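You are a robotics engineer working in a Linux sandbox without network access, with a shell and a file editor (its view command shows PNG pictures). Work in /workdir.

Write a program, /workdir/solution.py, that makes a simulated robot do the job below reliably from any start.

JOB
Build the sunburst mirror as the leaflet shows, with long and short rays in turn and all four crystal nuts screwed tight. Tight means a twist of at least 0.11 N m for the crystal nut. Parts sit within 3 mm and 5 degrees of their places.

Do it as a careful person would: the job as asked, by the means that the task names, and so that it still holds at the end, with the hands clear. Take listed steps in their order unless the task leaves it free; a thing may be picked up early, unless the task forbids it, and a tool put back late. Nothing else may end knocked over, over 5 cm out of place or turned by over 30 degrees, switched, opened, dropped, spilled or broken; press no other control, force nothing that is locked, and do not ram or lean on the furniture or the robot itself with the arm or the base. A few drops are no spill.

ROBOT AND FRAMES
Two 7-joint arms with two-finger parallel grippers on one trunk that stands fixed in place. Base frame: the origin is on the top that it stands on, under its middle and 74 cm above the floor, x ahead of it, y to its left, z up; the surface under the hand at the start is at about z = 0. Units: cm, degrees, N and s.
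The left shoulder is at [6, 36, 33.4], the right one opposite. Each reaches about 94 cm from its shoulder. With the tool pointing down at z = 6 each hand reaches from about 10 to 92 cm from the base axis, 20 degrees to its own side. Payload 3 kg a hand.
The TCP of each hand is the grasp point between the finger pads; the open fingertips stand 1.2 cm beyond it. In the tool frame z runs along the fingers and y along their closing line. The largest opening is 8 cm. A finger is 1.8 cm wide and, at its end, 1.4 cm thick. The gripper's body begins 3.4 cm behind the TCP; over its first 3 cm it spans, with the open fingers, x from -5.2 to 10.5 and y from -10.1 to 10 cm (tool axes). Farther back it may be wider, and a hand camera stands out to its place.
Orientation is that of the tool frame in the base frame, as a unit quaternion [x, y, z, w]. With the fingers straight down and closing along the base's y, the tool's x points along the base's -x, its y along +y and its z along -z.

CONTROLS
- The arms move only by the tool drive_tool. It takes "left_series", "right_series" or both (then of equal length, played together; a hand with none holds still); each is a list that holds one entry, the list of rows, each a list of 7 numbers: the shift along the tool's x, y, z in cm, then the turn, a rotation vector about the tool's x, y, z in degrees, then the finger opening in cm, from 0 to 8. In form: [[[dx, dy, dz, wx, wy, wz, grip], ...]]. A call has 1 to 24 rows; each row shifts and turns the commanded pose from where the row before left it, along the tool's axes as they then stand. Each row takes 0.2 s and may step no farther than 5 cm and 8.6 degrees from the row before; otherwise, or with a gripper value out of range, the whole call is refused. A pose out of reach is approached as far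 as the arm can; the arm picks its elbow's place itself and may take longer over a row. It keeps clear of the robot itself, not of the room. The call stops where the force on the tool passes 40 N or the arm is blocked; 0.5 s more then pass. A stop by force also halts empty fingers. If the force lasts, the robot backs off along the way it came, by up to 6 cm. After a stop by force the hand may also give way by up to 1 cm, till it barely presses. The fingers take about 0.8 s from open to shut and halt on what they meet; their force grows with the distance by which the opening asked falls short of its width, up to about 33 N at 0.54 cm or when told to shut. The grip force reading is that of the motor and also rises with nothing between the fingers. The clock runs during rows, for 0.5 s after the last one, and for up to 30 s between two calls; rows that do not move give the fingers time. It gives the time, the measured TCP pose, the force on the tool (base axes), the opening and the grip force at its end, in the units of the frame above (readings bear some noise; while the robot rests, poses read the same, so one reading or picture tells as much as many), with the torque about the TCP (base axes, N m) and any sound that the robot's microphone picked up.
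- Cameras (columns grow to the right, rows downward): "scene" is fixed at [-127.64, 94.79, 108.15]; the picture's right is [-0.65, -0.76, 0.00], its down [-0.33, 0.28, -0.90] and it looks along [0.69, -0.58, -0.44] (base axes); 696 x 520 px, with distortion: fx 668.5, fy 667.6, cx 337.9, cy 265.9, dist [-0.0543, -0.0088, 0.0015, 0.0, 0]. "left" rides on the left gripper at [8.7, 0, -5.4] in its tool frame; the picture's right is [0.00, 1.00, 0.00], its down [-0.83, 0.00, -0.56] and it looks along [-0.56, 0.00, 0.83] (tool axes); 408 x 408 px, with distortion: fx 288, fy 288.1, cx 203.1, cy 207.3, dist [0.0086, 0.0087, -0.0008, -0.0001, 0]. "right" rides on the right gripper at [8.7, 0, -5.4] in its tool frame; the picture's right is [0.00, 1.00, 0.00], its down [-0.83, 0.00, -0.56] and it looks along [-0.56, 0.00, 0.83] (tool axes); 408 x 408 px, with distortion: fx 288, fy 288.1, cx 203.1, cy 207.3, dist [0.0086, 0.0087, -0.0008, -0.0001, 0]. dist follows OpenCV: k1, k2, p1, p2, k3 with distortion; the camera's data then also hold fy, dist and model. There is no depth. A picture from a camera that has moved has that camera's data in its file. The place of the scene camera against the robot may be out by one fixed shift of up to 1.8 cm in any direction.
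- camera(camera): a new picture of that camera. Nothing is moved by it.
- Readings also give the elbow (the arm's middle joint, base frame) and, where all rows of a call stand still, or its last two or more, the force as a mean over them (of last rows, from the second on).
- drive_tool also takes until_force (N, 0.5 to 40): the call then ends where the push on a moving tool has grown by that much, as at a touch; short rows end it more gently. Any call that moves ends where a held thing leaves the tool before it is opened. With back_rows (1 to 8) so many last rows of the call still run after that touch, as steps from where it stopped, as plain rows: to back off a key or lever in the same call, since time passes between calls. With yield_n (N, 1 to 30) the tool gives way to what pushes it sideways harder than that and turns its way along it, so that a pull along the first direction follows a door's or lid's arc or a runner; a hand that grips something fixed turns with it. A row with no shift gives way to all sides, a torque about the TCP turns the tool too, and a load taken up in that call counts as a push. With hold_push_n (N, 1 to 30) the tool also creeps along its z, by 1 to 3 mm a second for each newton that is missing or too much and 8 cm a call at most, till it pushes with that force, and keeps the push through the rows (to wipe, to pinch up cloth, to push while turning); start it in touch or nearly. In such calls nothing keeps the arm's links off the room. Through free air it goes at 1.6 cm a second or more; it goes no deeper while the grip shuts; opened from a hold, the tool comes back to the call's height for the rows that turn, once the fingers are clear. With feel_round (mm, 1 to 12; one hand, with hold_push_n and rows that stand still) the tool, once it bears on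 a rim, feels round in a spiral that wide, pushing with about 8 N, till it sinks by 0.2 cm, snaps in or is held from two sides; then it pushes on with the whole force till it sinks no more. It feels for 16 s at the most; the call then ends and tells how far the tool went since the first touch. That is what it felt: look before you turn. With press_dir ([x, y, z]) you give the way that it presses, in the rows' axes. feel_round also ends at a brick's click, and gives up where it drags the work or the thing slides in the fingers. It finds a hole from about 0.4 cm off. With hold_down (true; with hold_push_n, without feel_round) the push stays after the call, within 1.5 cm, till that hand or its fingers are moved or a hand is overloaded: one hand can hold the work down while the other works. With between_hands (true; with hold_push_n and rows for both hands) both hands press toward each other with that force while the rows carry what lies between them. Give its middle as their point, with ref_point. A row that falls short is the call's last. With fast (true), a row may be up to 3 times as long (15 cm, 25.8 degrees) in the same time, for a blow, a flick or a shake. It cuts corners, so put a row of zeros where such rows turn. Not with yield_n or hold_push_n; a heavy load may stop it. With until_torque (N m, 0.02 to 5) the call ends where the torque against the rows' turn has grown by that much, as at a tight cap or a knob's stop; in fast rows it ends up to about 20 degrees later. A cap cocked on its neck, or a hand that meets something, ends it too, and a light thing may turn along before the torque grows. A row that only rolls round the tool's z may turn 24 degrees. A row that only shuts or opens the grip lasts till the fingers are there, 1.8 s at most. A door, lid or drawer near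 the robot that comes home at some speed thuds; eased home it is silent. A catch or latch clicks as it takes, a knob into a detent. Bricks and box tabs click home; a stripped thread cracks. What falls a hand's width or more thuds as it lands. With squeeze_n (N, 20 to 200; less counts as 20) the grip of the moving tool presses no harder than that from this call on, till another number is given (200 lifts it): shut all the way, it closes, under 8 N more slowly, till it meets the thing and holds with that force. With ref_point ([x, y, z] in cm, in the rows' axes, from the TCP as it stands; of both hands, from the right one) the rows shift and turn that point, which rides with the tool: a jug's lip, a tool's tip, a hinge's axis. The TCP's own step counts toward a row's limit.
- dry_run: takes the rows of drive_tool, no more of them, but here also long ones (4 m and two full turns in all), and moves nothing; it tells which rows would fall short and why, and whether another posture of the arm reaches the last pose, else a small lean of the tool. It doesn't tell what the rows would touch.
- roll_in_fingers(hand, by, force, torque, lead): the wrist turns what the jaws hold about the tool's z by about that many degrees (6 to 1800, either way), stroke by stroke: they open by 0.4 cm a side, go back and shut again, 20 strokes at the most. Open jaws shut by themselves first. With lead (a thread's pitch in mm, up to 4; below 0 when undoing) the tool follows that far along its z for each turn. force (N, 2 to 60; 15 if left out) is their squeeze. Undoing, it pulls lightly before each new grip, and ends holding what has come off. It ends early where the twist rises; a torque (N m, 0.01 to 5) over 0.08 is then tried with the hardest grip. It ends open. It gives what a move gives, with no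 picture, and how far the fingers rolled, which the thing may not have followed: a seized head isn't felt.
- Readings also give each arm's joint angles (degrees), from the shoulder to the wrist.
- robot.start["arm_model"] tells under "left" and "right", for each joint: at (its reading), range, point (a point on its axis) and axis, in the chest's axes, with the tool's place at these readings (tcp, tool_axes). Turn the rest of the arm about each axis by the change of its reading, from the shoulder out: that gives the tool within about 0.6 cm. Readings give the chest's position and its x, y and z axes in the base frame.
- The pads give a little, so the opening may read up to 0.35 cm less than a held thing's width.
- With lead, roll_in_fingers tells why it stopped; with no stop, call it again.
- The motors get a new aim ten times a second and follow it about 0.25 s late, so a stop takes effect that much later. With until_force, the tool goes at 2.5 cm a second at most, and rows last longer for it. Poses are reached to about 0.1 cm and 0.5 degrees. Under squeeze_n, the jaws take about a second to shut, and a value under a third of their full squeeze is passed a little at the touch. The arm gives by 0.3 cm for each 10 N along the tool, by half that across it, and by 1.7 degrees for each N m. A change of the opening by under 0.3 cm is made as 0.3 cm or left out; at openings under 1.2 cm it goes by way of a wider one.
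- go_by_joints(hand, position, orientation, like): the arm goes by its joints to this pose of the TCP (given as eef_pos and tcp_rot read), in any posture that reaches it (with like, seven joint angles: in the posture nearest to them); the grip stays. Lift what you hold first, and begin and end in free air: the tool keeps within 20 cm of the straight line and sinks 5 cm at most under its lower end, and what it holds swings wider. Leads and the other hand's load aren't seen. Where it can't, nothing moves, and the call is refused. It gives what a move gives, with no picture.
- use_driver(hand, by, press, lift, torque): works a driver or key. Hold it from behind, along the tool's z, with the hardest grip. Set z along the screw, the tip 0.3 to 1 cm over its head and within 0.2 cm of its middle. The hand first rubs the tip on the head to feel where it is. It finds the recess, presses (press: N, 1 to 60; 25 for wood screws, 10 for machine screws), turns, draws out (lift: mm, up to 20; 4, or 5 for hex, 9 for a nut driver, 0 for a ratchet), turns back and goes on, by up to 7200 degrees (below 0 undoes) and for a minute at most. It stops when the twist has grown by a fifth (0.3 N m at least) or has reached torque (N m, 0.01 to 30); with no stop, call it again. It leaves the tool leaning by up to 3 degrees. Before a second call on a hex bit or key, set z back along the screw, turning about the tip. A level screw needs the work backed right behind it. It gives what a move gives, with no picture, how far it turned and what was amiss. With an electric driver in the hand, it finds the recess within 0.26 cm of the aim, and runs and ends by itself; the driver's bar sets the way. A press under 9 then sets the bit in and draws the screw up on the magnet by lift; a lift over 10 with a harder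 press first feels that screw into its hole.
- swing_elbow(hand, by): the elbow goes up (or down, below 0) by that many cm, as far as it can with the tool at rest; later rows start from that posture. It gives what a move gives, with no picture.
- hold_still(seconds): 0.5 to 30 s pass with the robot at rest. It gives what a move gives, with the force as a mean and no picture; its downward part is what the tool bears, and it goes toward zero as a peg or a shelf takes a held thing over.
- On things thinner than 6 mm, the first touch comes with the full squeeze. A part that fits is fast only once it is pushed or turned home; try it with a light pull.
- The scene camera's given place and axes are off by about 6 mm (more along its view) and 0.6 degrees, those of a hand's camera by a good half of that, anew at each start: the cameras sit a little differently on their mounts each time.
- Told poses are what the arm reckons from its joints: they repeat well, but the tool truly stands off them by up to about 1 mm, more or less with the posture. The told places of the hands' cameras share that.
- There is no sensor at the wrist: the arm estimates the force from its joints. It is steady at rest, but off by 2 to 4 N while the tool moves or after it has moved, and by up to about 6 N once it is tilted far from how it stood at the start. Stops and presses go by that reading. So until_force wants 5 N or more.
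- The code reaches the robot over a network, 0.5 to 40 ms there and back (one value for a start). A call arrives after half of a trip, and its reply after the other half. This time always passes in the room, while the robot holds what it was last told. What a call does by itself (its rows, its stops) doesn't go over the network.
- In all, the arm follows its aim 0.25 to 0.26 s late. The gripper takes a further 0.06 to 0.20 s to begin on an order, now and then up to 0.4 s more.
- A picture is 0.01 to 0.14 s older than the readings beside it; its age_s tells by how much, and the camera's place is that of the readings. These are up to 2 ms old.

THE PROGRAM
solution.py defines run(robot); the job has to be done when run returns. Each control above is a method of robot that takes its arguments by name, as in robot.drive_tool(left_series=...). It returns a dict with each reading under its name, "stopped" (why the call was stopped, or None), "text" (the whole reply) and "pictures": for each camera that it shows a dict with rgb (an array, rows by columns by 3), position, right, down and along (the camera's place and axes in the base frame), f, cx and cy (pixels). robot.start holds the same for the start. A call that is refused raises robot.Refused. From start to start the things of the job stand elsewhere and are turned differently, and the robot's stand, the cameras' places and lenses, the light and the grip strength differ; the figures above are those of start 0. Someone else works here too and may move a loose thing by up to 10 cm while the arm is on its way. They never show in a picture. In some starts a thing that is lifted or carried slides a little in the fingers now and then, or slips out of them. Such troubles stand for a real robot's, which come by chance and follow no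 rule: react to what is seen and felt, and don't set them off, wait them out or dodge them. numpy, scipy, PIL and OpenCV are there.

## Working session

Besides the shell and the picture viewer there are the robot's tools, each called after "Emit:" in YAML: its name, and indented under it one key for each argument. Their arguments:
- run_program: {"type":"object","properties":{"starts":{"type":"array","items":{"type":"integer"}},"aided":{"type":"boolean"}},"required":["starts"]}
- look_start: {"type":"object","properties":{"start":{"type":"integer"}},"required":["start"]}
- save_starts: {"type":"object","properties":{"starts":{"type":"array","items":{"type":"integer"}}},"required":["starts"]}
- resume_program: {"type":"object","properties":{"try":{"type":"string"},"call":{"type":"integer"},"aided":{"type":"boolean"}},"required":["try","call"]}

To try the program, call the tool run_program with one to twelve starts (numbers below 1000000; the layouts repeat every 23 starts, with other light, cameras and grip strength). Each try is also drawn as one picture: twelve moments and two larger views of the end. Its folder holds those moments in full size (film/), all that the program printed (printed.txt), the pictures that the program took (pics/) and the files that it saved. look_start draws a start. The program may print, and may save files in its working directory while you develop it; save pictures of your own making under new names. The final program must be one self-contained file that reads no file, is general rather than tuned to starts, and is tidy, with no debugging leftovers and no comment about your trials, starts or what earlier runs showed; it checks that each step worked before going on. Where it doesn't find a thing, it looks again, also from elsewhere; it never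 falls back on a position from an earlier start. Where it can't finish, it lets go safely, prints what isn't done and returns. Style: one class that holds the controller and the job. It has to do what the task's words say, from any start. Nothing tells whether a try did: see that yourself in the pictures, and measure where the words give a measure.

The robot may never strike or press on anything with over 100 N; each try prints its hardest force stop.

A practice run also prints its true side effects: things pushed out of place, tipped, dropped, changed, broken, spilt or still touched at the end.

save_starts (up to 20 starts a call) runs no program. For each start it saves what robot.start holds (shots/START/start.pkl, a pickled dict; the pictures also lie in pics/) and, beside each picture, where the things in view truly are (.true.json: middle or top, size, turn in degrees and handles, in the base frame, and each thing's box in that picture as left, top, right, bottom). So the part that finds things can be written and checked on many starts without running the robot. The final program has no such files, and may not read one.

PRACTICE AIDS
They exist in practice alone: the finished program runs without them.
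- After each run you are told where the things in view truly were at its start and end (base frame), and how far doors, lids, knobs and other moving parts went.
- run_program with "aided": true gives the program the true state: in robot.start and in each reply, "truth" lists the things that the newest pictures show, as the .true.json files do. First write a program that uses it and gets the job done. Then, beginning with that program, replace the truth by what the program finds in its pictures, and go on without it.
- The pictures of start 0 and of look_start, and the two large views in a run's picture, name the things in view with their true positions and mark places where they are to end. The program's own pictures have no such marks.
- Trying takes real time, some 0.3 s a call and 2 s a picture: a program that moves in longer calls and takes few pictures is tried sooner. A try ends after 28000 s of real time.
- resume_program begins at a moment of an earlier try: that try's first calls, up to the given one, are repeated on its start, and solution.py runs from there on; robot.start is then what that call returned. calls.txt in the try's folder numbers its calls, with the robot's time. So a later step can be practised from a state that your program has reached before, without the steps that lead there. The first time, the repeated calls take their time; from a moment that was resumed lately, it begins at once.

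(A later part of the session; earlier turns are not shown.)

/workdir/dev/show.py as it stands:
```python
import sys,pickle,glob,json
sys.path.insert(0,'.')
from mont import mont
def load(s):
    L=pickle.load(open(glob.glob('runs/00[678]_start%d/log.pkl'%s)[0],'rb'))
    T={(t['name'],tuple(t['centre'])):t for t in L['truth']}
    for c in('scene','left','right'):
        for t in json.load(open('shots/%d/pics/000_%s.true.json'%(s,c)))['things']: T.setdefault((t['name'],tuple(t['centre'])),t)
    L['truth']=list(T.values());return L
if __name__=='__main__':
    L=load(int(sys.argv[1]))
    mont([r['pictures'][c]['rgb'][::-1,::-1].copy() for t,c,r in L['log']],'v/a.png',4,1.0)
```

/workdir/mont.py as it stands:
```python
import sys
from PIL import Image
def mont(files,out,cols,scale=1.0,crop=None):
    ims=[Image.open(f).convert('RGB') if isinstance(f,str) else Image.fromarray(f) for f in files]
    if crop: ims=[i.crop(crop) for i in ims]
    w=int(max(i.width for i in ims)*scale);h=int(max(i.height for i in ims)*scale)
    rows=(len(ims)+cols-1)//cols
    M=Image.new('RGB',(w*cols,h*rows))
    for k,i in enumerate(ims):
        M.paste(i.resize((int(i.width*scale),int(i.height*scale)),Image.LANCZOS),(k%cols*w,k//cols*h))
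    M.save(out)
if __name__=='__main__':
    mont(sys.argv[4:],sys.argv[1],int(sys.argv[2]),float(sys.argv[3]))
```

```bash
cd /workdir && cat src/d_map.py src/e_arm.py dev/wrap.py dev/m1.py
```

```text
# ---------------------------------------------------------------- the height map

CELL, TALL = 0.25, 99.0
MAST, MAST_RADIUS = np.array([-2.0, 0.0, 0.0]), 10.0
MAP_CORNER, MAP_SHAPE = np.array([-25.0, -130.0]), (460, 1040)


def map_points(z=0.0):
    rows, columns = np.indices(MAP_SHAPE)
    return np.stack([MAP_CORNER[0] + rows * CELL, MAP_CORNER[1] + columns * CELL, np.full(MAP_SHAPE, z)], -1)


def map_cells(points):
    cells = np.clip(np.round((np.asarray(points)[..., :2] - MAP_CORNER) / CELL), 0, np.array(MAP_SHAPE) - 1)
    return cells[..., 0].astype(int), cells[..., 1].astype(int)


def carve_heights(views, parts):
    """Upper bounds on the height of everything but the parts: space is free where the table shows through it."""
    masks = []
    for view in views:
        free = ((view.maps["table"] > 0.3) | covered(view, placed_solids(parts), 6)) & view.clear
        free = cv2.medianBlur(np.uint8(free), 5)
        _, labels, stats, _ = cv2.connectedComponentsWithStats(free)
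        masks.append((free > 0) & (stats[labels, cv2.CC_STAT_AREA] > 2500))
    heights = np.full(MAP_SHAPE, TALL)
    for z in (0, 1, 2, 3, 4, 5, 6, 8, 10, 12, 14, 17, 20):
        unknown = heights == TALL
        points = map_points(z)[unknown]
        free = np.any([sample(mask, project(view, points)) > 0.9 for view, mask in zip(views, masks)], 0)
        heights[unknown] = np.where(free, z, TALL)
    heights = cv2.morphologyEx(heights, cv2.MORPH_OPEN, np.ones((3, 3), np.uint8))
    for leaflet in find_leaflets(heights):
        heights = lean_leaflet(heights, leaflet)
    heights[np.linalg.norm(map_points() - MAST, axis=-1) < MAST_RADIUS] = TALL
    return heights


def find_leaflets(heights):
    """Poses of the middles of the leaflets' feet: straight edges of their width with bare table before them."""
    taken, half = np.float32(heights > 0), LEAFLET_WIDTH / 2
    span = np.linspace(1 - half, half - 1, 21)
    behind, before = box((0.8, 2.0, 5.0), span, [0]), box((-0.8, -1.6), span, [0])
    beside = box((1.0, 2.0), (-half - 0.8, half + 0.8), [0])
    border = map_points()[cv2.morphologyEx(taken, cv2.MORPH_GRADIENT, np.ones((2, 2))) > 0]
    border = border[(border[:, 0] > 30) & (border[:, 0] < 65)]
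    candidates = []
    for yaw in range(-30, 31, 2):
        inside, ahead, aside = (taken[map_cells(border[:, None] + carry(pose(yaw=yaw), points))].mean(1)
                                for points in (behind, before, beside))
        score = inside - ahead - 0.05 * aside
        candidates += [(score[index], yaw, border[index]) for index in np.flatnonzero(score > 0.88)]
    leaflets = []
    for _, yaw, middle in sorted(candidates, key=lambda candidate: -candidate[0]):
        foot = pose(*middle, yaw)
        if all(distance(foot, other) > half for other in leaflets):
            edge = carry(np.linalg.inv(foot), border)
            edge = edge[(abs(edge[:, 0]) < 1.2) & (abs(edge[:, 1]) < half - 3)]
            slope, depth = np.polyfit(edge[:, 1], edge[:, 0], 1)
            leaflets.append(foot @ pose(x=depth - CELL / 2, yaw=-np.degrees(slope)))
    return leaflets


def lean_leaflet(heights, leaflet):
    """A leaflet leans back, which leaves room above its foot that no view from the front can prove."""
    depth, side, _ = carry(np.linalg.inv(leaflet), map_points()).transpose(2, 0, 1)
    sheet = (depth > -1) & (depth < 14) & (abs(side) < LEAFLET_WIDTH / 2 + 2) & (heights > 0)
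    return np.where(sheet, np.maximum(depth * LEAFLET_SLOPE + 0.8, 0), heights)


def with_parts(heights, parts):
    heights = heights.copy()
    for corners in placed_solids(parts):
        rows, columns = map_cells(corners)
        window = heights[rows.min():rows.max() + 1, columns.min():columns.max() + 1]
        mask = cv2.fillConvexPoly(np.zeros(window.shape, np.uint8), cv2.convexHull(
            np.int32(np.stack([columns - columns.min(), rows - rows.min()], 1))), 1) > 0
        window[mask] = np.maximum(window[mask], corners[:, 2].max())
    return heights


def grown(heights, margin):
    size = 2 * round(margin / CELL) + 1
    return cv2.dilate(heights, cv2.getStructuringElement(cv2.MORPH_ELLIPSE, (size, size)))


def room_around(taken):
    """For each cell of the map, the distance to the nearest one that is taken."""
    return cv2.distanceTransform(np.uint8(~taken), cv2.DIST_L2, 5) * CELL


# ------------------------------------------------------------------- the arm

WRIST_STRETCH = 17.0    # how much farther than its last joint the hand turns when the elbow helps


def arm_model(start, side):
    model, chest = start["arm_model"][side], pose(*start["chest position"])
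    chest[:3, :3] = np.array(start["chest axes"]).T
    axes = np.array(model["axis"]) @ chest[:3, :3].T
    axes /= np.linalg.norm(axes, axis=1, keepdims=True)
    tool = pose(*model["tcp"])
    tool[:3, :3] = np.array(model["tool_axes"]).T
    points = carry(chest, model["point"])
    return SimpleNamespace(at=np.array(model["at"]), limits=np.array(model["range"]), points=points, axes=axes,
                           hand=chest @ tool @ HAND_TO_TOOL, base=pose(*points[0, :2]), sense=np.sign(axes[0, 2]))


def forward(arm, joints):
    """The hand's pose and the joints' points and axes."""
    turn, shift, points, axes = np.eye(3), np.zeros(3), [], []
    for point, axis, angle in zip(arm.points, arm.axes, np.radians(joints - arm.at)):
        points.append(turn @ point + shift)
        axes.append(turn @ axis)
        turn = turn @ cv2.Rodrigues(axis * angle)[0]
        shift = points[-1] - turn @ point
    hand = np.eye(4)
    hand[:3, :3], hand[:3, 3] = turn @ arm.hand[:3, :3], turn @ arm.hand[:3, 3] + shift
    return hand, np.array(points), np.array(axes)


def polar(arm, hand):
    """A hand's pose as (radius, bearing, z, yaw against the bearing, pitch, roll) about the arm's base."""
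    x, y, z = hand[:3, 3] - arm.base[:3, 3]
    yaw, pitch, roll = Rotation.from_matrix(hand[:3, :3]).as_euler("ZYX", degrees=True)
    bearing, middle = np.degrees(np.arctan2(y, x)), -arm.sense * arm.limits[6].mean()
    return np.array([np.hypot(x, y), bearing, z, middle + wrap(yaw - bearing - middle), pitch, roll])


def from_polar(arm, radius, bearing, z, yaw=0.0, pitch=0.0, roll=0.0):
    return arm.base @ pose(yaw=bearing) @ pose(radius, 0, z, yaw, pitch, roll)


def solve_joints(arm, hand):
    """Joint angles with the elbow upright that bring the hand to a pose, or None."""
    radius, bearing, _, yaw, _, _ = polar(arm, hand)
    joints = np.array([arm.sense * bearing, radius - 20, 0, np.clip(200 - 1.5 * radius, 60, 165), 0, 35,
                       -arm.sense * yaw])
    for _ in range(25):
        reached, points, axes = forward(arm, joints)
        miss = np.r_[hand[:3, 3] - reached[:3, 3], 20 * cv2.Rodrigues(hand[:3, :3] @ reached[:3, :3].T)[0][:, 0]]
        if np.linalg.norm(miss) < 0.02:
            slack = np.array([-3, -3, 0, 0, -3, -3, WRIST_STRETCH + 1])
            return joints if (abs(joints - arm.limits.mean(1)) <= np.ptp(arm.limits, axis=1) / 2 + slack).all() else None
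        slopes = np.vstack([np.cross(axes, reached[:3, 3] - points).T, 20 * axes.T]) * [1, 1, 0, 1, 1, 1, 1]
        step = np.degrees(slopes.T @ np.linalg.solve(slopes @ slopes.T + 0.5 * np.eye(6), miss))
        joints = joints + step * min(1, 25 / abs(step).max())
    return None


def hand_points(opening):
    """Points on the outside of the hand."""
    fingers = box((-0.9, 0, 0.9), opening / 2 + np.array([0, 0.7, 1.4]), [-1.2])
    shanks = box((-1.0, 1.0), [opening / 2 + 2.6], [2.5])
    return np.vstack([fingers, fingers * [1, -1, 1], shanks, shanks * [1, -1, 1],
                      box((-3.0, 0, 3.0), np.linspace(-10, 10, 11), (3.5, 9.5)),
                      box((-10.5, -8.5, -6.5, 5.2), (-2.2, 0, 2.2), (3.5, 8.5)),
                      ring(5.5, 13, 8), ring(9, 17, 12), ring(9, 28, 12)])


def underside(kind):
    """Points on the bottom of a part."""
    if kind in GEM_AT:
        return box(np.linspace(RAY_START, GEM_AT[kind] + 0.8, 12), (-0.7, 0.7), [0])
    radius = max(abs(corners[:, 0]).max() for corners in solids(kind))
    return np.vstack([ring(radius, 0, 8 + 4 * round(radius)), ring(radius / 2, 0, 12)])


def straight(start, end, step=1.0):
    """Poses along a straight move, without its start."""
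    change = offset(start, end)
    count = int(max(np.linalg.norm(change[:3]) / step, np.linalg.norm(change[3:]) / (4 * step))) + 1
    return [start @ nudge(change * (index + 1) / count) for index in range(count)]


def swing(arm, stops):
    """Poses along a move round the arm's base through polar stops, without its start."""
    path = []
    for start, end in zip(stops, stops[1:]):
        size = abs(end - start) * [1, max(start[0], end[0]) / 57, 1, 0.3, 0.3, 0.3]
        if size.max() > 1e-6:
            path += [from_polar(arm, *stop) for stop in np.linspace(start, end, int(np.linalg.norm(size)) + 2)[1:]]
    return path



# ================= development wrapper =================
import pickle, time, traceback, os
np.set_printoptions(precision=2, suppress=True, linewidth=200)
LOG = open('dev.log', 'w'); VIEWS = []; JOB = [None]; DEPTH = [0]
def say(*a):
    j = JOB[0]
    print('%6.1f' % j.reading['time'], '  ' * DEPTH[0] + ' '.join(str(x) for x in a), file=LOG, flush=True)
def P(T): return '(%.2f,%.2f,%.2f y%.1f t%.1f)' % (*T[:3, 3], yaw_of(T), tilt_of(T))
def S(x):
    if isinstance(x, np.ndarray) and x.shape == (4, 4): return P(x)
    if isinstance(x, SimpleNamespace): return '%s%s' % (x.kind, P(x.pose)) if hasattr(x, 'kind') else 'v%s' % getattr(x, 'number', '?')
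    if isinstance(x, np.ndarray) and x.size > 20: return 'arr'
    if isinstance(x, (list, tuple)): return '[' + ' '.join(map(S, x[:8])) + ']'
    return str(x)
def trace(name):
    f = getattr(SunburstBuilder, name)
    def g(self, *a, **k):
        say(name, *map(S, a)); DEPTH[0] += 1; t = time.process_time()
        try: r = f(self, *a, **k)
        finally: DEPTH[0] -= 1
        t = time.process_time() - t
        if r is not None and r is not True or t > 6: say('<' + name, S(r), 'cpu%.0f' % t)
        return r
    setattr(SunburstBuilder, name, g)
for n in TRACED:
    if hasattr(SunburstBuilder, n): trace(n)
_call = SunburstBuilder.call
def call(self, control, **k):
    _call(self, control, **k); r = self.reading; s = self.side; JOB[0].calls += 1
    note = r['stopped'] or ''
    if control not in ('drive_tool', 'go_by_joints', 'hold_still', 'swing_elbow') or 'out of reach' in r['text'] or k.get('feel_round'):
        note += ' | ' + ' '.join(l for l in r['text'].split('\n') if not l.startswith(('left_', 'right_', 'chest', 'head', 'time', 'right joints', 'left joints')))
    say('.%d %s' % (JOB[0].calls, control[:5]), len(k[s + '_series'][0]) if control == 'drive_tool' else '', P(self.hand), 'w%.2f' % self.width, 'F', r[s + '_force'], 'T', r[s + '_wrist_torque'][2], 'q', np.round(r[s + '_joint angles']).astype(int)[[2, 3, 6]], note)
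SunburstBuilder.call = call
_look = SunburstBuilder.look
def look(self):
    v = _look(self); v.number = len(VIEWS); JOB[0].calls += 1
    VIEWS.append(dict(pic=PIC[0]['pictures'][self.side], hand=v.hand, opening=v.opening, mount=self.mount, tone=self.tone, fits=[], truth=PIC[0].get('truth'), time=self.reading['time'],
                      held=self.held and SimpleNamespace(**vars(self.held)), disc=self.disc and self.disc.pose, fitted=[SimpleNamespace(**vars(p)) for p in self.fitted], loose=[SimpleNamespace(**vars(p)) for p in self.loose]))
    say('look v%d' % v.number, 'cam', offset(v.hand, v.told)[:3], 'age', PIC[0]['pictures'][self.side].get('age_s'))
    return v
SunburstBuilder.look = look
_fit = fit_edges
def fit_edges(views, kind, start, *a, **k):
    f = _fit(views, kind, start, *a, **k); who = sys._getframe(1).f_code.co_name
    if who not in ('fit_rough', 'calibrate') or sys._getframe(2).f_code.co_name in ('<genexpr>', 'calibrate_close'):
        say('fit', kind, 'q%.2f n%d' % (f.quality, f.count), 'd', offset(start, f.pose), P(f.pose), '' if f.mount is None else offset(np.eye(4), f.mount))
        for v in views: VIEWS[v.number]['fits'].append((kind, f.pose, f.quality, who))
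    return f
import sys
PIC = [None]
def checkpoint(job, name):
    state = {k: v for k, v in vars(job).items() if k not in ('robot', 'reading')}
    pickle.dump(state, open('state_%s_%d.pkl' % (name, job.calls), 'wb')); say('CHECKPOINT', name, job.calls)
def run(robot):
    class Proxy:
        def __getattr__(s, n): return getattr(robot, n)
        def camera(s, **k): PIC[0] = robot.camera(**k); return PIC[0]
    job = SunburstBuilder.__new__(SunburstBuilder)
    if RESUME:
        vars(job).update(pickle.loads(RESUME)); job.robot = Proxy(); job.reading = robot.start
    else:
        job.__init__(Proxy()); job.calls = 0
    JOB[0] = job
    try: main(job)
    except Exception:
        say(traceback.format_exc()); print(traceback.format_exc()[-400:])
    finally:
        print('t', job.reading['time'], 'fitted', len(job.fitted), 'cpu %.0f' % time.process_time())
        pickle.dump(VIEWS, open('views.pkl', 'wb'))
        if job.ground is not None: checkpoint(job, 'end')
def main(j):
    j.choose_arm();j.survey();checkpoint(j,'survey');say(*map(S,j.loose[:8]));j.place_disc();j.calibrate_close();checkpoint(j,'placed')
    j.add('long ray');j.add('long ray')
```

```bash
cd /workdir && cat src/f_job.py
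```

```text
# ------------------------------------------------------------------- the job

APPROACH_OPENING = {"long ray": 2.4, "short ray": 2.4, "mirror": 1.4, "bezel": 1.5, "nut": 3.4, "disc": 2.0}
HELD_WIDTH = {"long ray": 1.32, "short ray": 1.32, "mirror": 0.35, "bezel": 0.4, "nut": 2.05, "disc": 0.45}
SURVEY = [(36, bearing, 31, 0, 27) for bearing in (-80, -48, -16, 16, 48, 78)] + [
    (52, bearing, 34, 0, 15) for bearing in (70, 42, 14, -14, -42, -68)]
WORK_ROOM, WORK_RADIUS = 18.5, (39.0, 58.0)
HOVER = 6.0


def grasps(kind):
    """Ways to hold a part, as (cost, the hand's pose in the part's frame)."""
    leans = [(pitch, 0) for pitch in (0, 12, 22, 32, -12)]
    if kind in GEM_AT:
        spots = [pose(x=3.05, z=1.35)]
        leans += [(pitch, roll) for pitch in (0, 12, 22, 32) for roll in (-7, 7, -13, 13)]
    elif kind == "nut":
        spots = [pose(z=2.65, yaw=22.5 + angle) for angle in range(0, 360, 45)]
    else:
        radius, z, angles = {"mirror": ((RIM_INNER + RIM_OUTER) / 2, 1.85, range(0, 360, 30)),
                             "bezel": ((WALL_INNER + WALL_OUTER) / 2, 2.0, np.add(STUD_ANGLES, 45))}[kind]
        spots = [pose(yaw=angle) @ pose(radius, 0, z, side) for angle in angles for side in (90, -90)]
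    options = []
    for spot, (pitch, roll) in itertools.product(spots, leans):
        lean = pose(pitch=pitch, roll=roll)
        sag = -1.2 - carry(lean, hand_points(APPROACH_OPENING[kind])[:18])[:, 2].min()
        options.append((abs(pitch) + 2.5 * abs(roll), raised(spot, sag) @ lean))
    return options


def seats(kind):
    """Where parts of a kind belong, as poses in the disc's frame."""
    if kind in GEM_AT:
        first = 0 if kind == "long ray" else 30
        return [pose(yaw=angle) @ pose(PIN_CIRCLE, 0, PLATE_TOP) for angle in range(first, 360, 60)]
    if kind == "mirror":
        return [pose(z=HUB_TOP, yaw=angle) for angle in range(0, 360, 15)]
    if kind == "bezel":
        return [pose(z=HUB_TOP + FLANGE_TOP, yaw=angle) for angle in range(0, 360, 90)]
    return [raised(stud_at(angle), HUB_TOP + FLANGE_TOP + BEZEL_FLOOR) for angle in STUD_ANGLES]


class SunburstBuilder:
    """Drives the robot through the job and keeps track of where the parts are."""

    def __init__(self, robot):
        self.robot = robot
        self.reading = robot.start
        self.arms = {side: arm_model(robot.start, side) for side in ("left", "right")}
        self.side = "right"         # the working arm
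        self.opening = 8.0          # what its fingers were last told
        self.mount = np.eye(4)      # its camera's true pose against the told one
        self.tone = None            # the table's colour in that camera
        self.ground = None          # heights of all that is no part of the kit
        self.disc = None
        self.spot = None            # where the disc is to stand for the work
        self.loose = []             # parts on the table
        self.fitted = []            # parts on the disc; .seat is their pose in its frame
        self.held = None            # the part in the hand; .grip is its pose in the hand's frame

    # -------------------------------------------------------------- moving

    @property
    def arm(self):
        return self.arms[self.side]

    @property
    def hand(self):
        tool = pose(*self.reading[self.side + "_eef_pos"])
        tool[:3, :3] = Rotation.from_quat(self.reading[self.side + "_tcp_rot"]).as_matrix()
        return tool @ HAND_TO_TOOL

    @property
    def width(self):
        return self.reading[self.side + "_width"]

    def call(self, control, **arguments):
        self.reading = getattr(self.robot, control)(**arguments)

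    def drive(self, path, stride=4.5, **options):
        """Run along a path of close poses. False if the move was stopped."""
        rows, last = [], self.hand
        for index, place in enumerate(path):
            ahead = offset(last, path[index + 1]) if index + 1 < len(path) else None
            if ahead is None or np.linalg.norm(ahead[:3]) > stride or np.linalg.norm(ahead[3:]) > 8.4:
                rows.append([*map(float, offset(last @ HAND_TO_TOOL, place @ HAND_TO_TOOL)), self.opening])
                last = place
        rows.append([0.0] * 6 + [self.opening])
        for first in range(0, len(rows), 24):
            self.call("drive_tool", **{self.side + "_series": [rows[first:first + 24]]}, **options)
            if self.reading["stopped"]:
                return False
        return True

    def move(self, goal, stride=4.5, **options):
        return self.drive(straight(self.hand, goal, min(1.0, stride / 2)), stride, **options)

    def lower(self, goal, force=8.0):
        """Move gently to a pose. False if something was touched on the way."""
        return self.move(goal, 0.5, until_force=force)

    def set_fingers(self, opening):
        self.opening = float(opening)
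        self.drive([self.hand])

    def jump(self, goal):
        """Go by the joints to a pose well above the table, with the elbow upright."""
        joints = solve_joints(self.arm, goal)
        self.call("go_by_joints", hand=self.side, position=goal[:3, 3].tolist(),
                  orientation=Rotation.from_matrix((goal @ HAND_TO_TOOL)[:3, :3]).as_quat().tolist(),
                  **({} if joints is None else {"like": joints.tolist()}))

    def assembly(self):
        for part in self.fitted:
            part.pose = self.disc.pose @ part.seat
        return [self.disc] + self.fitted

    def obstacles(self, without=()):
        parts = [part for part in self.loose + self.assembly() if not any(part is other for other in without)]
        return np.maximum(grown(self.ground, 0.5), grown(with_parts(np.zeros(MAP_SHAPE), parts), 0.25))

    def is_free(self, path, heights, opening, cargo=()):
        """Whether the arm can take all poses of a path without its hand or cargo touching anything."""
        points = np.vstack([hand_points(opening), np.reshape(cargo, (-1, 3))])
        swept = np.array([carry(place, points) for place in path])
        below = heights[map_cells(swept)]
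        if ((swept[..., 2] < below + 0.3) & (below > 0)).any() or swept[..., 2].min() < -0.1:
            return False
        return all(solve_joints(self.arm, place) is not None for place in path[::-5])

    def cargo(self):
        return carry(self.held.grip, underside(self.held.kind)) if self.held else ()

    def route(self, goal):
        """The lowest and shortest free way to a pose, or None."""
        start, end = polar(self.arm, self.hand), polar(self.arm, goal)
        wrist = -self.arm.sense * self.reading[self.side + "_joint angles"][6]
        start[3] = wrist + wrap(start[3] - wrist)
        heights = self.obstacles()
        for z, (near, far) in itertools.product((0, 6, 8, 11, 16, 24, 34), ((0, 99), (33, 99), (33, 44), (33, 36))):
            vias = [np.r_[np.clip(stop[0], near, far), stop[1], max(stop[2], z), stop[3:]] for stop in (start, end)]
            path = swing(self.arm, [start, *vias, end]) or [goal]
            if self.is_free(path[min(2, len(path) - 1):], heights, self.width, self.cargo()):
                return path
        return None

    def travel(self, goal, opening=None):
        """Bring the hand to a pose in free air. False if it didn't get there."""
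        if opening is not None:
            self.opening = float(opening)
        for _ in range(3):
            self.right_elbow()
            path = self.route(goal)
            if path is None or not self.drive(path):
                return False
            miss = offset(self.hand, goal)
            if np.linalg.norm(miss[:3]) < 0.4 and np.linalg.norm(miss[3:]) < 2:
                return True
        return False

    def right_elbow(self):
        """Undo a sideways swing of the elbow, if the hand's pose allows."""
        joints = solve_joints(self.arm, self.hand)
        if joints is not None and abs(self.reading[self.side + "_joint angles"][2]) > 30 and (
                abs(joints[6] - self.arm.limits[6].mean()) < np.ptp(self.arm.limits[6]) / 2 - 5):
            self.call("swing_elbow", hand=self.side, by=30.0)

    # -------------------------------------------------------------- looking

    def look(self):
        view = make_view(self.robot.camera(camera=self.side)["pictures"][self.side], self.hand, self.width)
        set_mount(view, self.mount)
        classify(view, table_tone([view]) if self.tone is None else self.tone)
        return view

    def spot_disc(self, views):
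        """The views that show the disc whole where it was last seen, each with the disc's rough pose."""
        sightings = [(view, place) for view in views for place in find_round(view, "disc")[:1]
                     if (presence(view, SimpleNamespace(kind="disc", pose=place)) or 0) > 0.35]
        return [(view, place) for view, place in sightings if distance(place, sightings[-1][1]) < 2.5]

    def choose_arm(self):
        """Find the disc from above. The arm nearest to it works, and the other is parked high up."""
        for self.side in self.arms:
            self.move(raised(self.hand, max(0, 32 - self.hand[2, 3])))
        for self.side in self.arms:
            self.jump(from_polar(self.arm, 34, 0, 45, 0, 25))
        for bearing, self.side in itertools.product((0, 45, -60), ("right", "left")):
            if bearing:
                self.jump(from_polar(self.arm, 34, self.arm.sense * bearing, 45, 0, 25))
            sightings = self.spot_disc([self.look()])
            if bearing:
                self.jump(from_polar(self.arm, 34, 0, 45, 0, 25))
            if sightings:
                worker, self.side = sorted(self.arms, key=lambda side: distance(self.arms[side].base, sightings[0][1]))
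                self.jump(from_polar(self.arm, 32, 0, 62, 0, 25))
                self.side = worker
                return
        raise RuntimeError("the backing disc was not found")

    def survey(self):
        """Look over the whole table: find the disc and the loose parts and map all else."""
        views = []
        for radius, bearing, *rest in SURVEY:
            self.jump(from_polar(self.arm, radius, self.arm.sense * bearing, *rest))
            self.call("hold_still", seconds=0.5)
            views.append(self.look())
        self.tone = table_tone(views)
        for view in views:
            classify(view, self.tone)
        sightings = self.spot_disc(views)
        if not sightings:
            raise RuntimeError("the backing disc was not found")
        seen_in = [view for view, _ in sightings]
        fit = fit_rough(sightings[0][0], "disc", sightings[0][1])
        if self.disc is None:
            fit = calibrate(seen_in, fit.pose, self.mount)
            self.mount = fit.mount
            for view in views:
                set_mount(view, self.mount)
        self.disc = SimpleNamespace(kind="disc", pose=orient_disc(seen_in, levelled(fit.pose), self.fitted))
        self.loose = []
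        self.add_missing(views)
        self.ground = carve_heights(views, self.loose + self.assembly())
        self.jump(from_polar(self.arm, 36, polar(self.arm, self.hand)[1], 31, 0, 27))

    def missing(self, kind):
        return KIT[kind] - sum(part.kind == kind for part in self.loose + self.fitted + [self.held] if part)

    def add_missing(self, views):
        for kind in KIT:
            if self.missing(kind):
                found = find_parts(views, kind, self.loose + self.assembly())
                self.loose += [part for part in found if part.quality + part.score > 1.5][:self.missing(kind)]

    def look_down_on(self, place, height, turn=0.0):
        """A view of a spot from above, or None if the hand can't get there."""
        radius, bearing = polar(self.arm, place)[:2]
        for pitch, back in itertools.product((25, 10, 35), (0, 6, -6, 12)):
            goal = from_polar(self.arm, radius + 5 - back, bearing, height, turn, pitch)
            if self.is_free([goal], self.obstacles(), self.width, self.cargo()):
                return self.look() if self.travel(goal) else None
        return None

    def search(self, place):
        """Look around a spot for parts that are not where they were thought to be."""
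        for height, turn in ((20, 0), (26, 40), (26, -40)):
            view = self.look_down_on(place, height, turn)
            if view is not None:
                self.track_disc(view)
                self.forget_absent(view)
                self.add_missing([view])
                if not any(map(self.missing, KIT)):
                    return

    def forget_absent(self, view):
        everything = self.loose + self.assembly()
        scores = [presence(view, part, [other for other in everything if other is not part]) for part in self.loose]
        self.loose = [part for part, score in zip(self.loose, scores) if score is None or score > 0.35]

    def track(self, view, part):
        """Measure a loose part that should be close to its known pose. False if it isn't there."""
        if part.kind in TURN_PERIOD or part.kind == "mirror":
            starts = find_round(view, part.kind)
        else:
            starts = find_rays(view, part.kind)
        starts = [pose(*start[:3, 3], yaw_of(start if part.kind in GEM_AT else part.pose))
                  for start in starts if distance(start, part.pose) < 1.5]
        fit = max((fit_rough(view, part.kind, start) for start in starts + [part.pose]), key=lambda fit: fit.quality)
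        if fit.quality < 0.65:
            return False
        period = TURN_PERIOD.get(part.kind, 360)
        part.pose = pose(*fit.pose[:2, 3], 0, yaw_of(part.pose) + wrap(yaw_of(fit.pose) - yaw_of(part.pose), period))
        return True

    def covers(self):
        """Bodies that stand in front of the disc's edges."""
        if self.held:
            self.held.pose = self.hand @ self.held.grip
        return placed_solids(self.assembly()[1:] + [self.held] * bool(self.held)) + placed_solids([self.disc])[2:]

    def track_disc(self, view):
        """Measure the disc where it should be. False if it isn't there or can't be seen."""
        fit = fit_edges([view], "disc", levelled(self.disc.pose), (0.4, 0.4, 0.1, 0.2, 0.2, 1.0), (8, 5, 3, 2, 2),
                        self.covers())
        if fit.quality < 0.7 or fit.count < 40:
            return False
        self.disc.pose = fit.pose
        return True

    def find_disc(self):
        """Look for the disc around its last known place."""
        for height, turn in ((22, 0), (30, 30), (30, -30)):
            view = self.look_down_on(self.disc.pose, height, turn)
            for _, place in self.spot_disc([view] if view else []):
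                self.disc.pose = orient_disc([view], levelled(fit_rough(view, "disc", place).pose), self.fitted)
                if self.track_disc(view):
                    return
        raise RuntimeError("the backing disc was lost from sight")

    def calibrate_close(self):
        """Calibrate the camera on the bare disc from all sides."""
< truncated lines 304-362 >
... = pose(*part.grip[:3, 3] * [1, 0, 1], pitch=-polar(self.arm, goal)[4])
        part.width = self.width
        self.move(goal @ pose(z=HOVER - 2), 2.0)
        return self.still_held()

    def still_held(self):
        """Whether the part is still between the fingers. If not, it is looked for."""
        if abs(self.width - self.held.width) < 0.6 * self.held.width:
            return True
        self.held, place = None, self.hand @ self.held.grip
        self.opening = 8.0
        self.move(self.hand @ pose(z=3))
        self.search(place)
        return False

    def keep_out(self):
        """The cells of the map that the disc needs: its way to the work spot and the room around that."""
        points, start = map_points()[..., :2], self.disc.pose[:2, 3]
        way = self.spot[:2, 3] - start
        along = np.clip((points - start) @ way / max(way @ way, 1e-6), 0, 1)
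        reach = WORK_ROOM if self.fitted else PLATE_RADIUS + 2.5
        return ((np.linalg.norm(points - start - along[..., None] * way, axis=-1) < reach)
                | (np.linalg.norm(points - self.spot[:2, 3], axis=-1) < WORK_ROOM))

    def choose_parking(self, shun):
        """A free pose on the table for the held part, from which it is easy to take again, or None."""
        part, heights = self.held, self.obstacles()
        room = room_around((heights > 0) | self.keep_out() | shun)
        outline_points, here = underside(part.kind), self.hand
        turns = (-50, -25, 0, 25, 50)
        options = []
        for radius, bearing, turn in itertools.product(np.arange(32, 70, 2.0), range(-100, 101, 2), turns):
            hand = from_polar(self.arm, radius, bearing, 0, turn)
            options.append((distance(hand, here) + 0.5 * distance(hand, self.spot) + 0.05 * abs(turn), hand))
        beneath = levelled(np.linalg.inv(levelled(np.linalg.inv(part.grip))))
        for _, hand in sorted(options, key=lambda option: option[0]):
            place = hand @ beneath
            if room[map_cells(carry(place, outline_points))].min() > 2.0:
                goal = place @ np.linalg.inv(part.grip)
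                if (self.is_free([goal, raised(goal, 4)], grown(heights, 0.5), APPROACH_OPENING[part.kind])
                        and self.choose_grasp(SimpleNamespace(kind=part.kind, pose=place), heights, True)):
                    return place
        return None

    def park(self, shun=False):
        """Put the held part down on a free spot of the table."""
        part, place = self.held, self.choose_parking(shun)
        if place is None:
            raise RuntimeError(f"there is no room to put down a {part.kind}")
        arrived = self.travel(raised(place, 3.6) @ np.linalg.inv(part.grip))
        if not self.still_held():
            return
        if not arrived:
            raise RuntimeError(f"the way is blocked for a {part.kind}")
        self.measure_held(self.look())
        self.move(raised(place, 1.0) @ np.linalg.inv(part.grip))
        self.lower(raised(place, -0.03) @ np.linalg.inv(part.grip), 6.0)
        if self.still_held():
            part.pose = place
            self.loose.append(part)
            self.release()

    def release(self):
        self.set_fingers(APPROACH_OPENING[self.held.kind])
        self.held = None
        self.move(raised(self.hand, HOVER - 1), 2.5)

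    def measure_held(self, view):
        """Measure how the part sits in the fingers. False if it can't be made out."""
        part = self.held
        fit = fit_edges([view], part.kind, view.hand @ part.grip, (0.3, 0.3, 0.06, 1, 1, 2), (10, 6, 4, 2.5, 2))
        if fit.quality < 0.6:
            return False
        part.grip = np.linalg.solve(view.hand, fit.pose)
        return True

    def draw_out(self, ray):
        """With a fingertip, draw a ray that can't be gripped to where it can."""
        if ray.kind not in GEM_AT:
            raise RuntimeError(f"the {ray.kind} can't be gripped where it lies")
        heights, others = self.obstacles([ray]), [part for part in self.loose if part is not ray]
        fixed, bearing = self.obstacles(self.loose), polar(self.arm, ray.pose @ pose(x=2.3))[1]
        touches = []
        for pitch, turn in itertools.product((10, -10, 22, -20, 32, 42), (0, -20, 20, -45, 45)):
            tip = pose(*carry(ray.pose, [2.3, 0, RAY_TOP]), bearing + turn, pitch)
            touch = tip @ pose(-0.9 * np.sign(pitch), 0, 1.2)
            if self.is_free([touch @ pose(z=height) for height in np.linspace(0, HOVER, 6)], heights, 0):
                touches.append(touch)
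        plans = []
        for angle, length in itertools.product(range(0, 360, 15), range(3, 28, 3)):
            shift = carry(pose(yaw=angle), [length, 0, 0])
            swept = carry(ray.pose, underside(ray.kind)) + np.linspace(0.15, 1, 2 * length)[:, None, None] * shift
            if not fixed[map_cells(swept)].any():
                flat = swept.reshape(-1, 3)[::2]
                blockers = [part for part in others if distance(part.pose, ray.pose) < length + 22 and np.linalg.norm(
                    (flat[:, None] - carry(part.pose, underside(part.kind)))[..., :2], axis=-1).min() < 1.0]
                plans.append((length + 20 * len(blockers), pose(*shift), swept, blockers))
        for _, shift, swept, blockers in sorted(plans, key=lambda plan: plan[0]):
            free = self.obstacles([ray] + blockers) if blockers else heights
            choice = self.choose_grasp(SimpleNamespace(kind=ray.kind, pose=shift @ ray.pose), grown(free, 0.75))
            touch = next((touch for touch in touches[:6] if choice and choice[0] < 26
                          and self.is_free(straight(touch, shift @ touch), free, 0)), None)
            if touch is None:
                continue
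            if blockers:
                way = np.zeros(MAP_SHAPE)
                way[map_cells(swept)] = 1
                if self.pick(max(blockers, key=lambda part: distance(part.pose, ray.pose))):
                    self.park(grown(way, 3) > 0)
                return
            relative = np.linalg.solve(ray.pose, touch)
            if self.hover_over(ray, touch @ pose(z=HOVER), 0):
                touch = ray.pose @ relative
                self.move(raised(touch, 0.6))
                self.lower(raised(touch, -0.3), 5.0)
                self.move(shift @ self.hand, 1.2)
                self.move(self.hand @ pose(z=HOVER))
                ray.pose = shift @ ray.pose
            return
        raise RuntimeError(f"a {ray.kind} lies where it can't be reached")

    # -------------------------------------------------------------- the disc

    def in_the_way(self):
        zone = self.keep_out()
        return [part for part in self.loose if zone[map_cells(carry(part.pose, underside(part.kind)))].any()]

    def suits(self, place, room, slack=0.0):
        return (WORK_RADIUS[0] - slack <= distance(place, self.arm.base) <= WORK_RADIUS[1] + slack
                and room[map_cells(place[:3, 3])] >= WORK_ROOM - slack)

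    def choose_spot(self, room):
        """The spot with room for the whole sunburst that takes the least clearing and sliding."""
        start, best = self.disc.pose, (np.inf, None)
        least = min(room[map_cells(start[:3, 3])] - 0.5, WORK_ROOM - 2 if self.fitted else PLATE_RADIUS + 1)
        points = [carry(part.pose, underside(part.kind)) for part in self.loose]
        for radius, bearing in itertools.product(np.arange(*WORK_RADIUS, 1.5), range(-90, 91, 2)):
            spot = levelled(from_polar(self.arm, radius + 0.5, bearing, 0))
            way = np.linspace(start[:3, 3], spot[:3, 3], 20)
            if self.suits(spot, room) and room[map_cells(way)].min() >= least:
                gaps = [np.linalg.norm(corners[:, None] - way, axis=-1).min(0) for corners in points]
                cost = (sum(gap[-1] < WORK_ROOM or gap.min() < PLATE_RADIUS + 2.5 for gap in gaps)
                        + 0.05 * distance(start, spot) - 0.3 * min(room[map_cells(spot[:3, 3])], WORK_ROOM + 2))
                best = min(best, (cost, spot), key=lambda option: option[0])
        if best[1] is None:
            raise RuntimeError("there is no room to build the mirror")
        return best[1]

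    def slide_disc(self):
        """Pull the disc by its leading stud toward the work spot."""
        way = self.spot[:3, 3] - levelled(self.disc.pose)[:3, 3]
        heading = way / np.linalg.norm(way)
        heights = self.obstacles(self.assembly())
        studs = sorted(STUD_ANGLES, key=lambda angle: -(self.disc.pose @ stud_at(angle))[:3, 3] @ heading)
        for angle, pitch, turn in itertools.product(studs[:2], (0, 12, 22, 32), (0, 25, -25)):
            stud = self.disc.pose @ stud_at(angle)
            lever = stud[:3, 3] - self.disc.pose[:3, 3]
            trailed = 1 - np.exp(-np.linalg.norm(way) / 14)
            lever = (1 - trailed) * lever / STUD_CIRCLE + trailed * heading
            end = self.spot[:3, 3] + STUD_CIRCLE * lever / np.linalg.norm(lever)
            yaw = polar(self.arm, stud)[1] + turn
            grasp, goal = (pose(*point[:2], STUD_TOP + 0.05, yaw, pitch) for point in (stud[:3, 3], end))
            if self.is_free(straight(grasp @ pose(z=HOVER), grasp) + straight(grasp, goal), heights, 2.0):
                break
        else:
            raise RuntimeError("the disc can't be slid to where there is room")
        if not (self.travel(grasp @ pose(z=HOVER), APPROACH_OPENING["disc"]) and self.track_disc(self.look())):
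            return
        grasp[:2, 3] = (self.disc.pose @ stud_at(angle))[:2, 3]
        if self.move(grasp @ pose(z=2)) and self.lower(grasp):
            self.set_fingers(0)
            if self.width > 0.2:
                self.move(goal, 1.5)
                self.disc.pose = pose(*(self.hand[:3, 3] - grasp[:3, 3])) @ self.disc.pose
            self.set_fingers(APPROACH_OPENING["disc"])
        self.move(self.hand @ pose(z=HOVER))

    def place_disc(self):
        """See to it that the disc stands within reach, with room for its rays."""
        room = room_around(self.ground > 0)
        for _ in range(60):
            if self.suits(self.disc.pose, room, 1.3):
                self.spot = levelled(self.disc.pose)
            elif self.spot is None or not self.suits(self.spot, room):
                self.spot = self.choose_spot(room)
            blockers = self.in_the_way()
            if blockers:
                if self.pick(self.handiest(blockers)):
                    self.park()
            elif distance(self.spot, self.disc.pose) > 0.01:
                self.slide_disc()
                self.find_disc()
            else:
                return
        raise RuntimeError("no room could be made for the mirror")

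    def handiest(self, parts):
        def effort(part):
            choice = self.choose_grasp(part, self.obstacles([part]))
            return (choice[0] if choice else 200) + 0.2 * distance(part.pose, self.hand)
        return min(parts, key=effort)

    # -------------------------------------------------------------- building

    def choose_seat(self):
        """The free seat for the held part that is easiest to reach, or None."""
        part, heights = self.held, self.obstacles(self.assembly())
        wrist, options = polar(self.arm, self.hand)[3], []
        for seat in seats(part.kind):
            goal = self.disc.pose @ seat @ np.linalg.inv(part.grip)
            if any(other.kind == part.kind and distance(other.seat, seat) < 1 for other in self.fitted):
                continue
            if part.kind == "mirror" and min(distance(goal, self.disc.pose @ stud_at(a)) for a in STUD_ANGLES) < 3.6:
                continue
            if self.is_free([goal, raised(goal, 4)], heights, APPROACH_OPENING[part.kind]):
                options.append((abs(polar(self.arm, goal)[3] - wrist / 2), seat))
        return min(options, key=lambda option: option[0])[1] if options else None

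    def above(self, seat, height):
        """The hand's pose that holds its part so high above a seat."""
        return raised(self.disc.pose @ seat, height) @ np.linalg.inv(self.held.grip)

    def line_up(self, seat, height):
        """Steer the held part by sight until it stands right above its seat. False if that fails."""
        for _ in range(4):
            view = self.look()
            if not (self.measure_held(view) and self.track_disc(view)):
                return False
            miss = offset(raised(self.disc.pose @ seat, height), self.hand @ self.held.grip)
            if np.linalg.norm(miss[:2]) < 0.25 and abs(miss[2]) < 0.4 and np.linalg.norm(miss[3:]) < 2.5:
                return True
            self.move(self.above(seat, height), 2.0)
        return False

    def put_in(self):
        """Put the held part on its seat and check that it sits there."""
        part, seat = self.held, self.choose_seat()
        if seat is None:
            return self.park()
        clear = STUD_TOP + 0.5 - seat[2, 3]
        close = {"mirror": clear, "bezel": clear - 0.2, "nut": clear + 0.8}.get(part.kind, 1.4)
        arrived = self.travel(self.above(seat, max(clear, close)))
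        if not self.still_held():
            return
        if not (arrived and self.line_up(seat, max(clear, close))):
            self.park()
            return self.find_disc()
        for _ in range(3):
            self.move(self.above(seat, close), 2.0)
            if not self.line_up(seat, close):
                break
            self.move(self.above(seat, close), 2.0)
            self.lower(self.above(seat, -0.05), 6.0)
            if offset(self.disc.pose @ seat, self.hand @ part.grip)[2] < 0.15:
                part.seat = seat
                self.fitted.append(part)
                self.release()
                return self.check_seated(part)
        self.move(self.above(seat, clear), 2.0)
        self.park()

    def check_seated(self, part):
        view = self.look()
        self.track_disc(view)
        fit = fit_edges([view], part.kind, self.disc.pose @ part.seat, (0.3, 0.3, 0.3, 3, 3, 3), (10, 6, 4, 2.5, 2))
        return fit

    def add(self, kind):
        """Bring one more part of a kind to its place."""
        wanted = len(self.fitted) + 1
        for _ in range(14):
            self.place_disc()
            if not any(part.kind == kind for part in self.loose):
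                self.survey()
            stock = [part for part in self.loose if part.kind == kind]
            if not stock:
                raise RuntimeError(f"a {kind} was not found")
            if self.pick(self.handiest(stock)):
                self.put_in()
            if len(self.fitted) == wanted:
                return
        raise RuntimeError(f"a {kind} would not go in")

    def build(self):
        self.choose_arm()
        self.survey()
        self.place_disc()
        self.calibrate_close()
        for kind, count in KIT.items():
            for _ in range(count):
                self.add(kind)


def run(robot):
    SunburstBuilder(robot).build()
```

```bash
cd /workdir && sed -n 298,368p src/f_job.py; cat dev/off.py
```

```text
                if self.track_disc(view):
                    return
        raise RuntimeError("the backing disc was lost from sight")

    def calibrate_close(self):
        """Calibrate the camera on the bare disc from all sides."""
        views, bearing = [], polar(self.arm, self.disc.pose)[1]
        for yaw, ahead, z, pitch in ((0, 3, 18, 28), (-80, 0, 10, 0), (0, 5, 6, 0), (80, 0, 10, 0), (160, 4, 7, 0)):
            goal = pose(*self.disc.pose[:2, 3], 0, bearing + self.arm.sense * yaw) @ pose(ahead, 0, z, 0, pitch)
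            if self.travel(goal, 8):
                views.append(self.look())
        fit = calibrate(views, self.disc.pose, self.mount) if len(views) > 2 else None
        if fit is None or fit.quality < 0.85:
            return False
        self.mount, self.disc.pose = fit.mount, levelled(fit.pose)
        return True

    # -------------------------------------------------------------- handling

    def choose_grasp(self, part, heights, upright=False):
        """The handiest free way to hold a part, as (cost, the hand's pose in its frame), or None."""
        wrist = polar(self.arm, self.hand)[3]
        options = [(cost + 0.05 * abs(polar(self.arm, part.pose @ grasp)[3] - wrist / 3), grasp)
                   for cost, grasp in grasps(part.kind) if not (upright and cost)]
        for cost, grasp in sorted(options, key=lambda option: option[0]):
            path = [part.pose @ grasp @ pose(z=height) for height in np.linspace(0, HOVER, 6)]
            if self.is_free(path, heights, APPROACH_OPENING[part.kind]):
                return cost, grasp
        return None

    def hover_over(self, part, goal, opening):
        """Go to a pose above a loose part and measure it. False if it has to be approached anew."""
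        before = part.pose
        if not self.travel(goal, opening):
            return False
        if not self.track(self.look(), part):
            self.loose = [other for other in self.loose if other is not part]
            self.search(before)
            return False
        return distance(before, part.pose) < 1.5 and abs(wrap(yaw_of(before) - yaw_of(part.pose))) < 25

    def pick(self, part):
        """Take a loose part and lift it. False if it isn't in the hand."""
        choice = self.choose_grasp(part, self.obstacles([part]))
        if choice is None:
            self.draw_out(part)
            return False
        grasp = choice[1]
        if not self.hover_over(part, part.pose @ grasp @ pose(z=HOVER), APPROACH_OPENING[part.kind]):
            return False
        goal = part.pose @ grasp
        if not (self.move(goal @ pose(z=2.2)) and self.lower(goal)):
            self.move(goal @ pose(z=HOVER))
            return False
        grip = np.linalg.solve(self.hand, part.pose)
        self.set_fingers(0)
        if abs(self.width - HELD_WIDTH[part.kind]) > 0.33:
            self.set_fingers(APPROACH_OPENING[part.kind])
            self.move(goal @ pose(z=HOVER))
            return False
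        self.loose = [other for other in self.loose if other is not part]
        self.held, part.grip = part, np.linalg.inv(grasp)
        part.grip[[0, 2], 3] = grip[[0, 2], 3]
        if part.kind in GEM_AT:
            part.grip = pose(*part.grip[:3, 3] * [1, 0, 1], pitch=-polar(self.arm, goal)[4])
        part.width = self.width
        self.move(goal @ pose(z=HOVER - 2), 2.0)
        return self.still_held()

    def still_held(self):
        """Whether the part is still between the fingers. If not, it is looked for."""
"""offline helpers"""
import sys,pickle,glob,time
sys.path.insert(0,'dev');sys.path.insert(0,'.')
from show import load
from mont import mont
for f in sorted(glob.glob('src/[a-y]_*.py')): exec(compile(open(f).read(),f,'exec'),globals())
np.set_printoptions(precision=2,suppress=True,linewidth=160)
def hand_of(reply,h):
    T=pose(*reply[h+'_eef_pos']);T[:3,:3]=Rotation.from_quat(reply[h+'_tcp_rot']).as_matrix();return T@HAND_TO_TOOL
def survey_views(s):
    L=load(s);d=pickle.load(open(f'shots/{s}/start.pkl','rb'));out=[]
    for t,c,r in L['log']:
        v0=make_view(d['pictures'][c],np.eye(4),8);M=np.linalg.solve(v0.told,hand_of(d,c))
        v=make_view(r['pictures'][c],np.eye(4),8);v.hand=v.told@M;set_mount(v,np.eye(4));v.tag=t;v.cam=c;v.rgb=r['pictures'][c]['rgb'];out.append(v)
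    return L,out
NAMES={'long gold ray':'long ray','short silver ray':'short ray','gold-rimmed mirror':'mirror','copper bezel':'bezel','crystal nut':'nut','backing disc':'disc'}
def true_parts(T):
    out=[]
    for t in T:
        if t['name'] in NAMES:
            k=NAMES[t['name']];P=pose(*t['centre'][:2],0,t['yaw'])
            if k in GEM_AT: P=P@pose(x=-(GEM_AT[k]+.78+RAY_START)/2)
            out.append(SimpleNamespace(kind=k,pose=P))
    return out
def draw(v,items,sc=2,mask=True):
    im=cv2.resize(v.rgb,None,fx=sc,fy=sc,interpolation=cv2.INTER_CUBIC)
    if mask:
        for c in cv2.findContours(np.uint8(~v.clear),cv2.RETR_LIST,cv2.CHAIN_APPROX_NONE)[0]: cv2.polylines(im,[c*sc],True,(255,255,0),1)
    for k,P in items:
        for u in project(v,carry(P,edges_of(k,eye_in(v,P))[:,:3])): cv2.circle(im,tuple(np.round((u+.5)*sc-.5).astype(int).tolist()),1 if sc>1 else 0,(0,255,0),-1)
    return im
```

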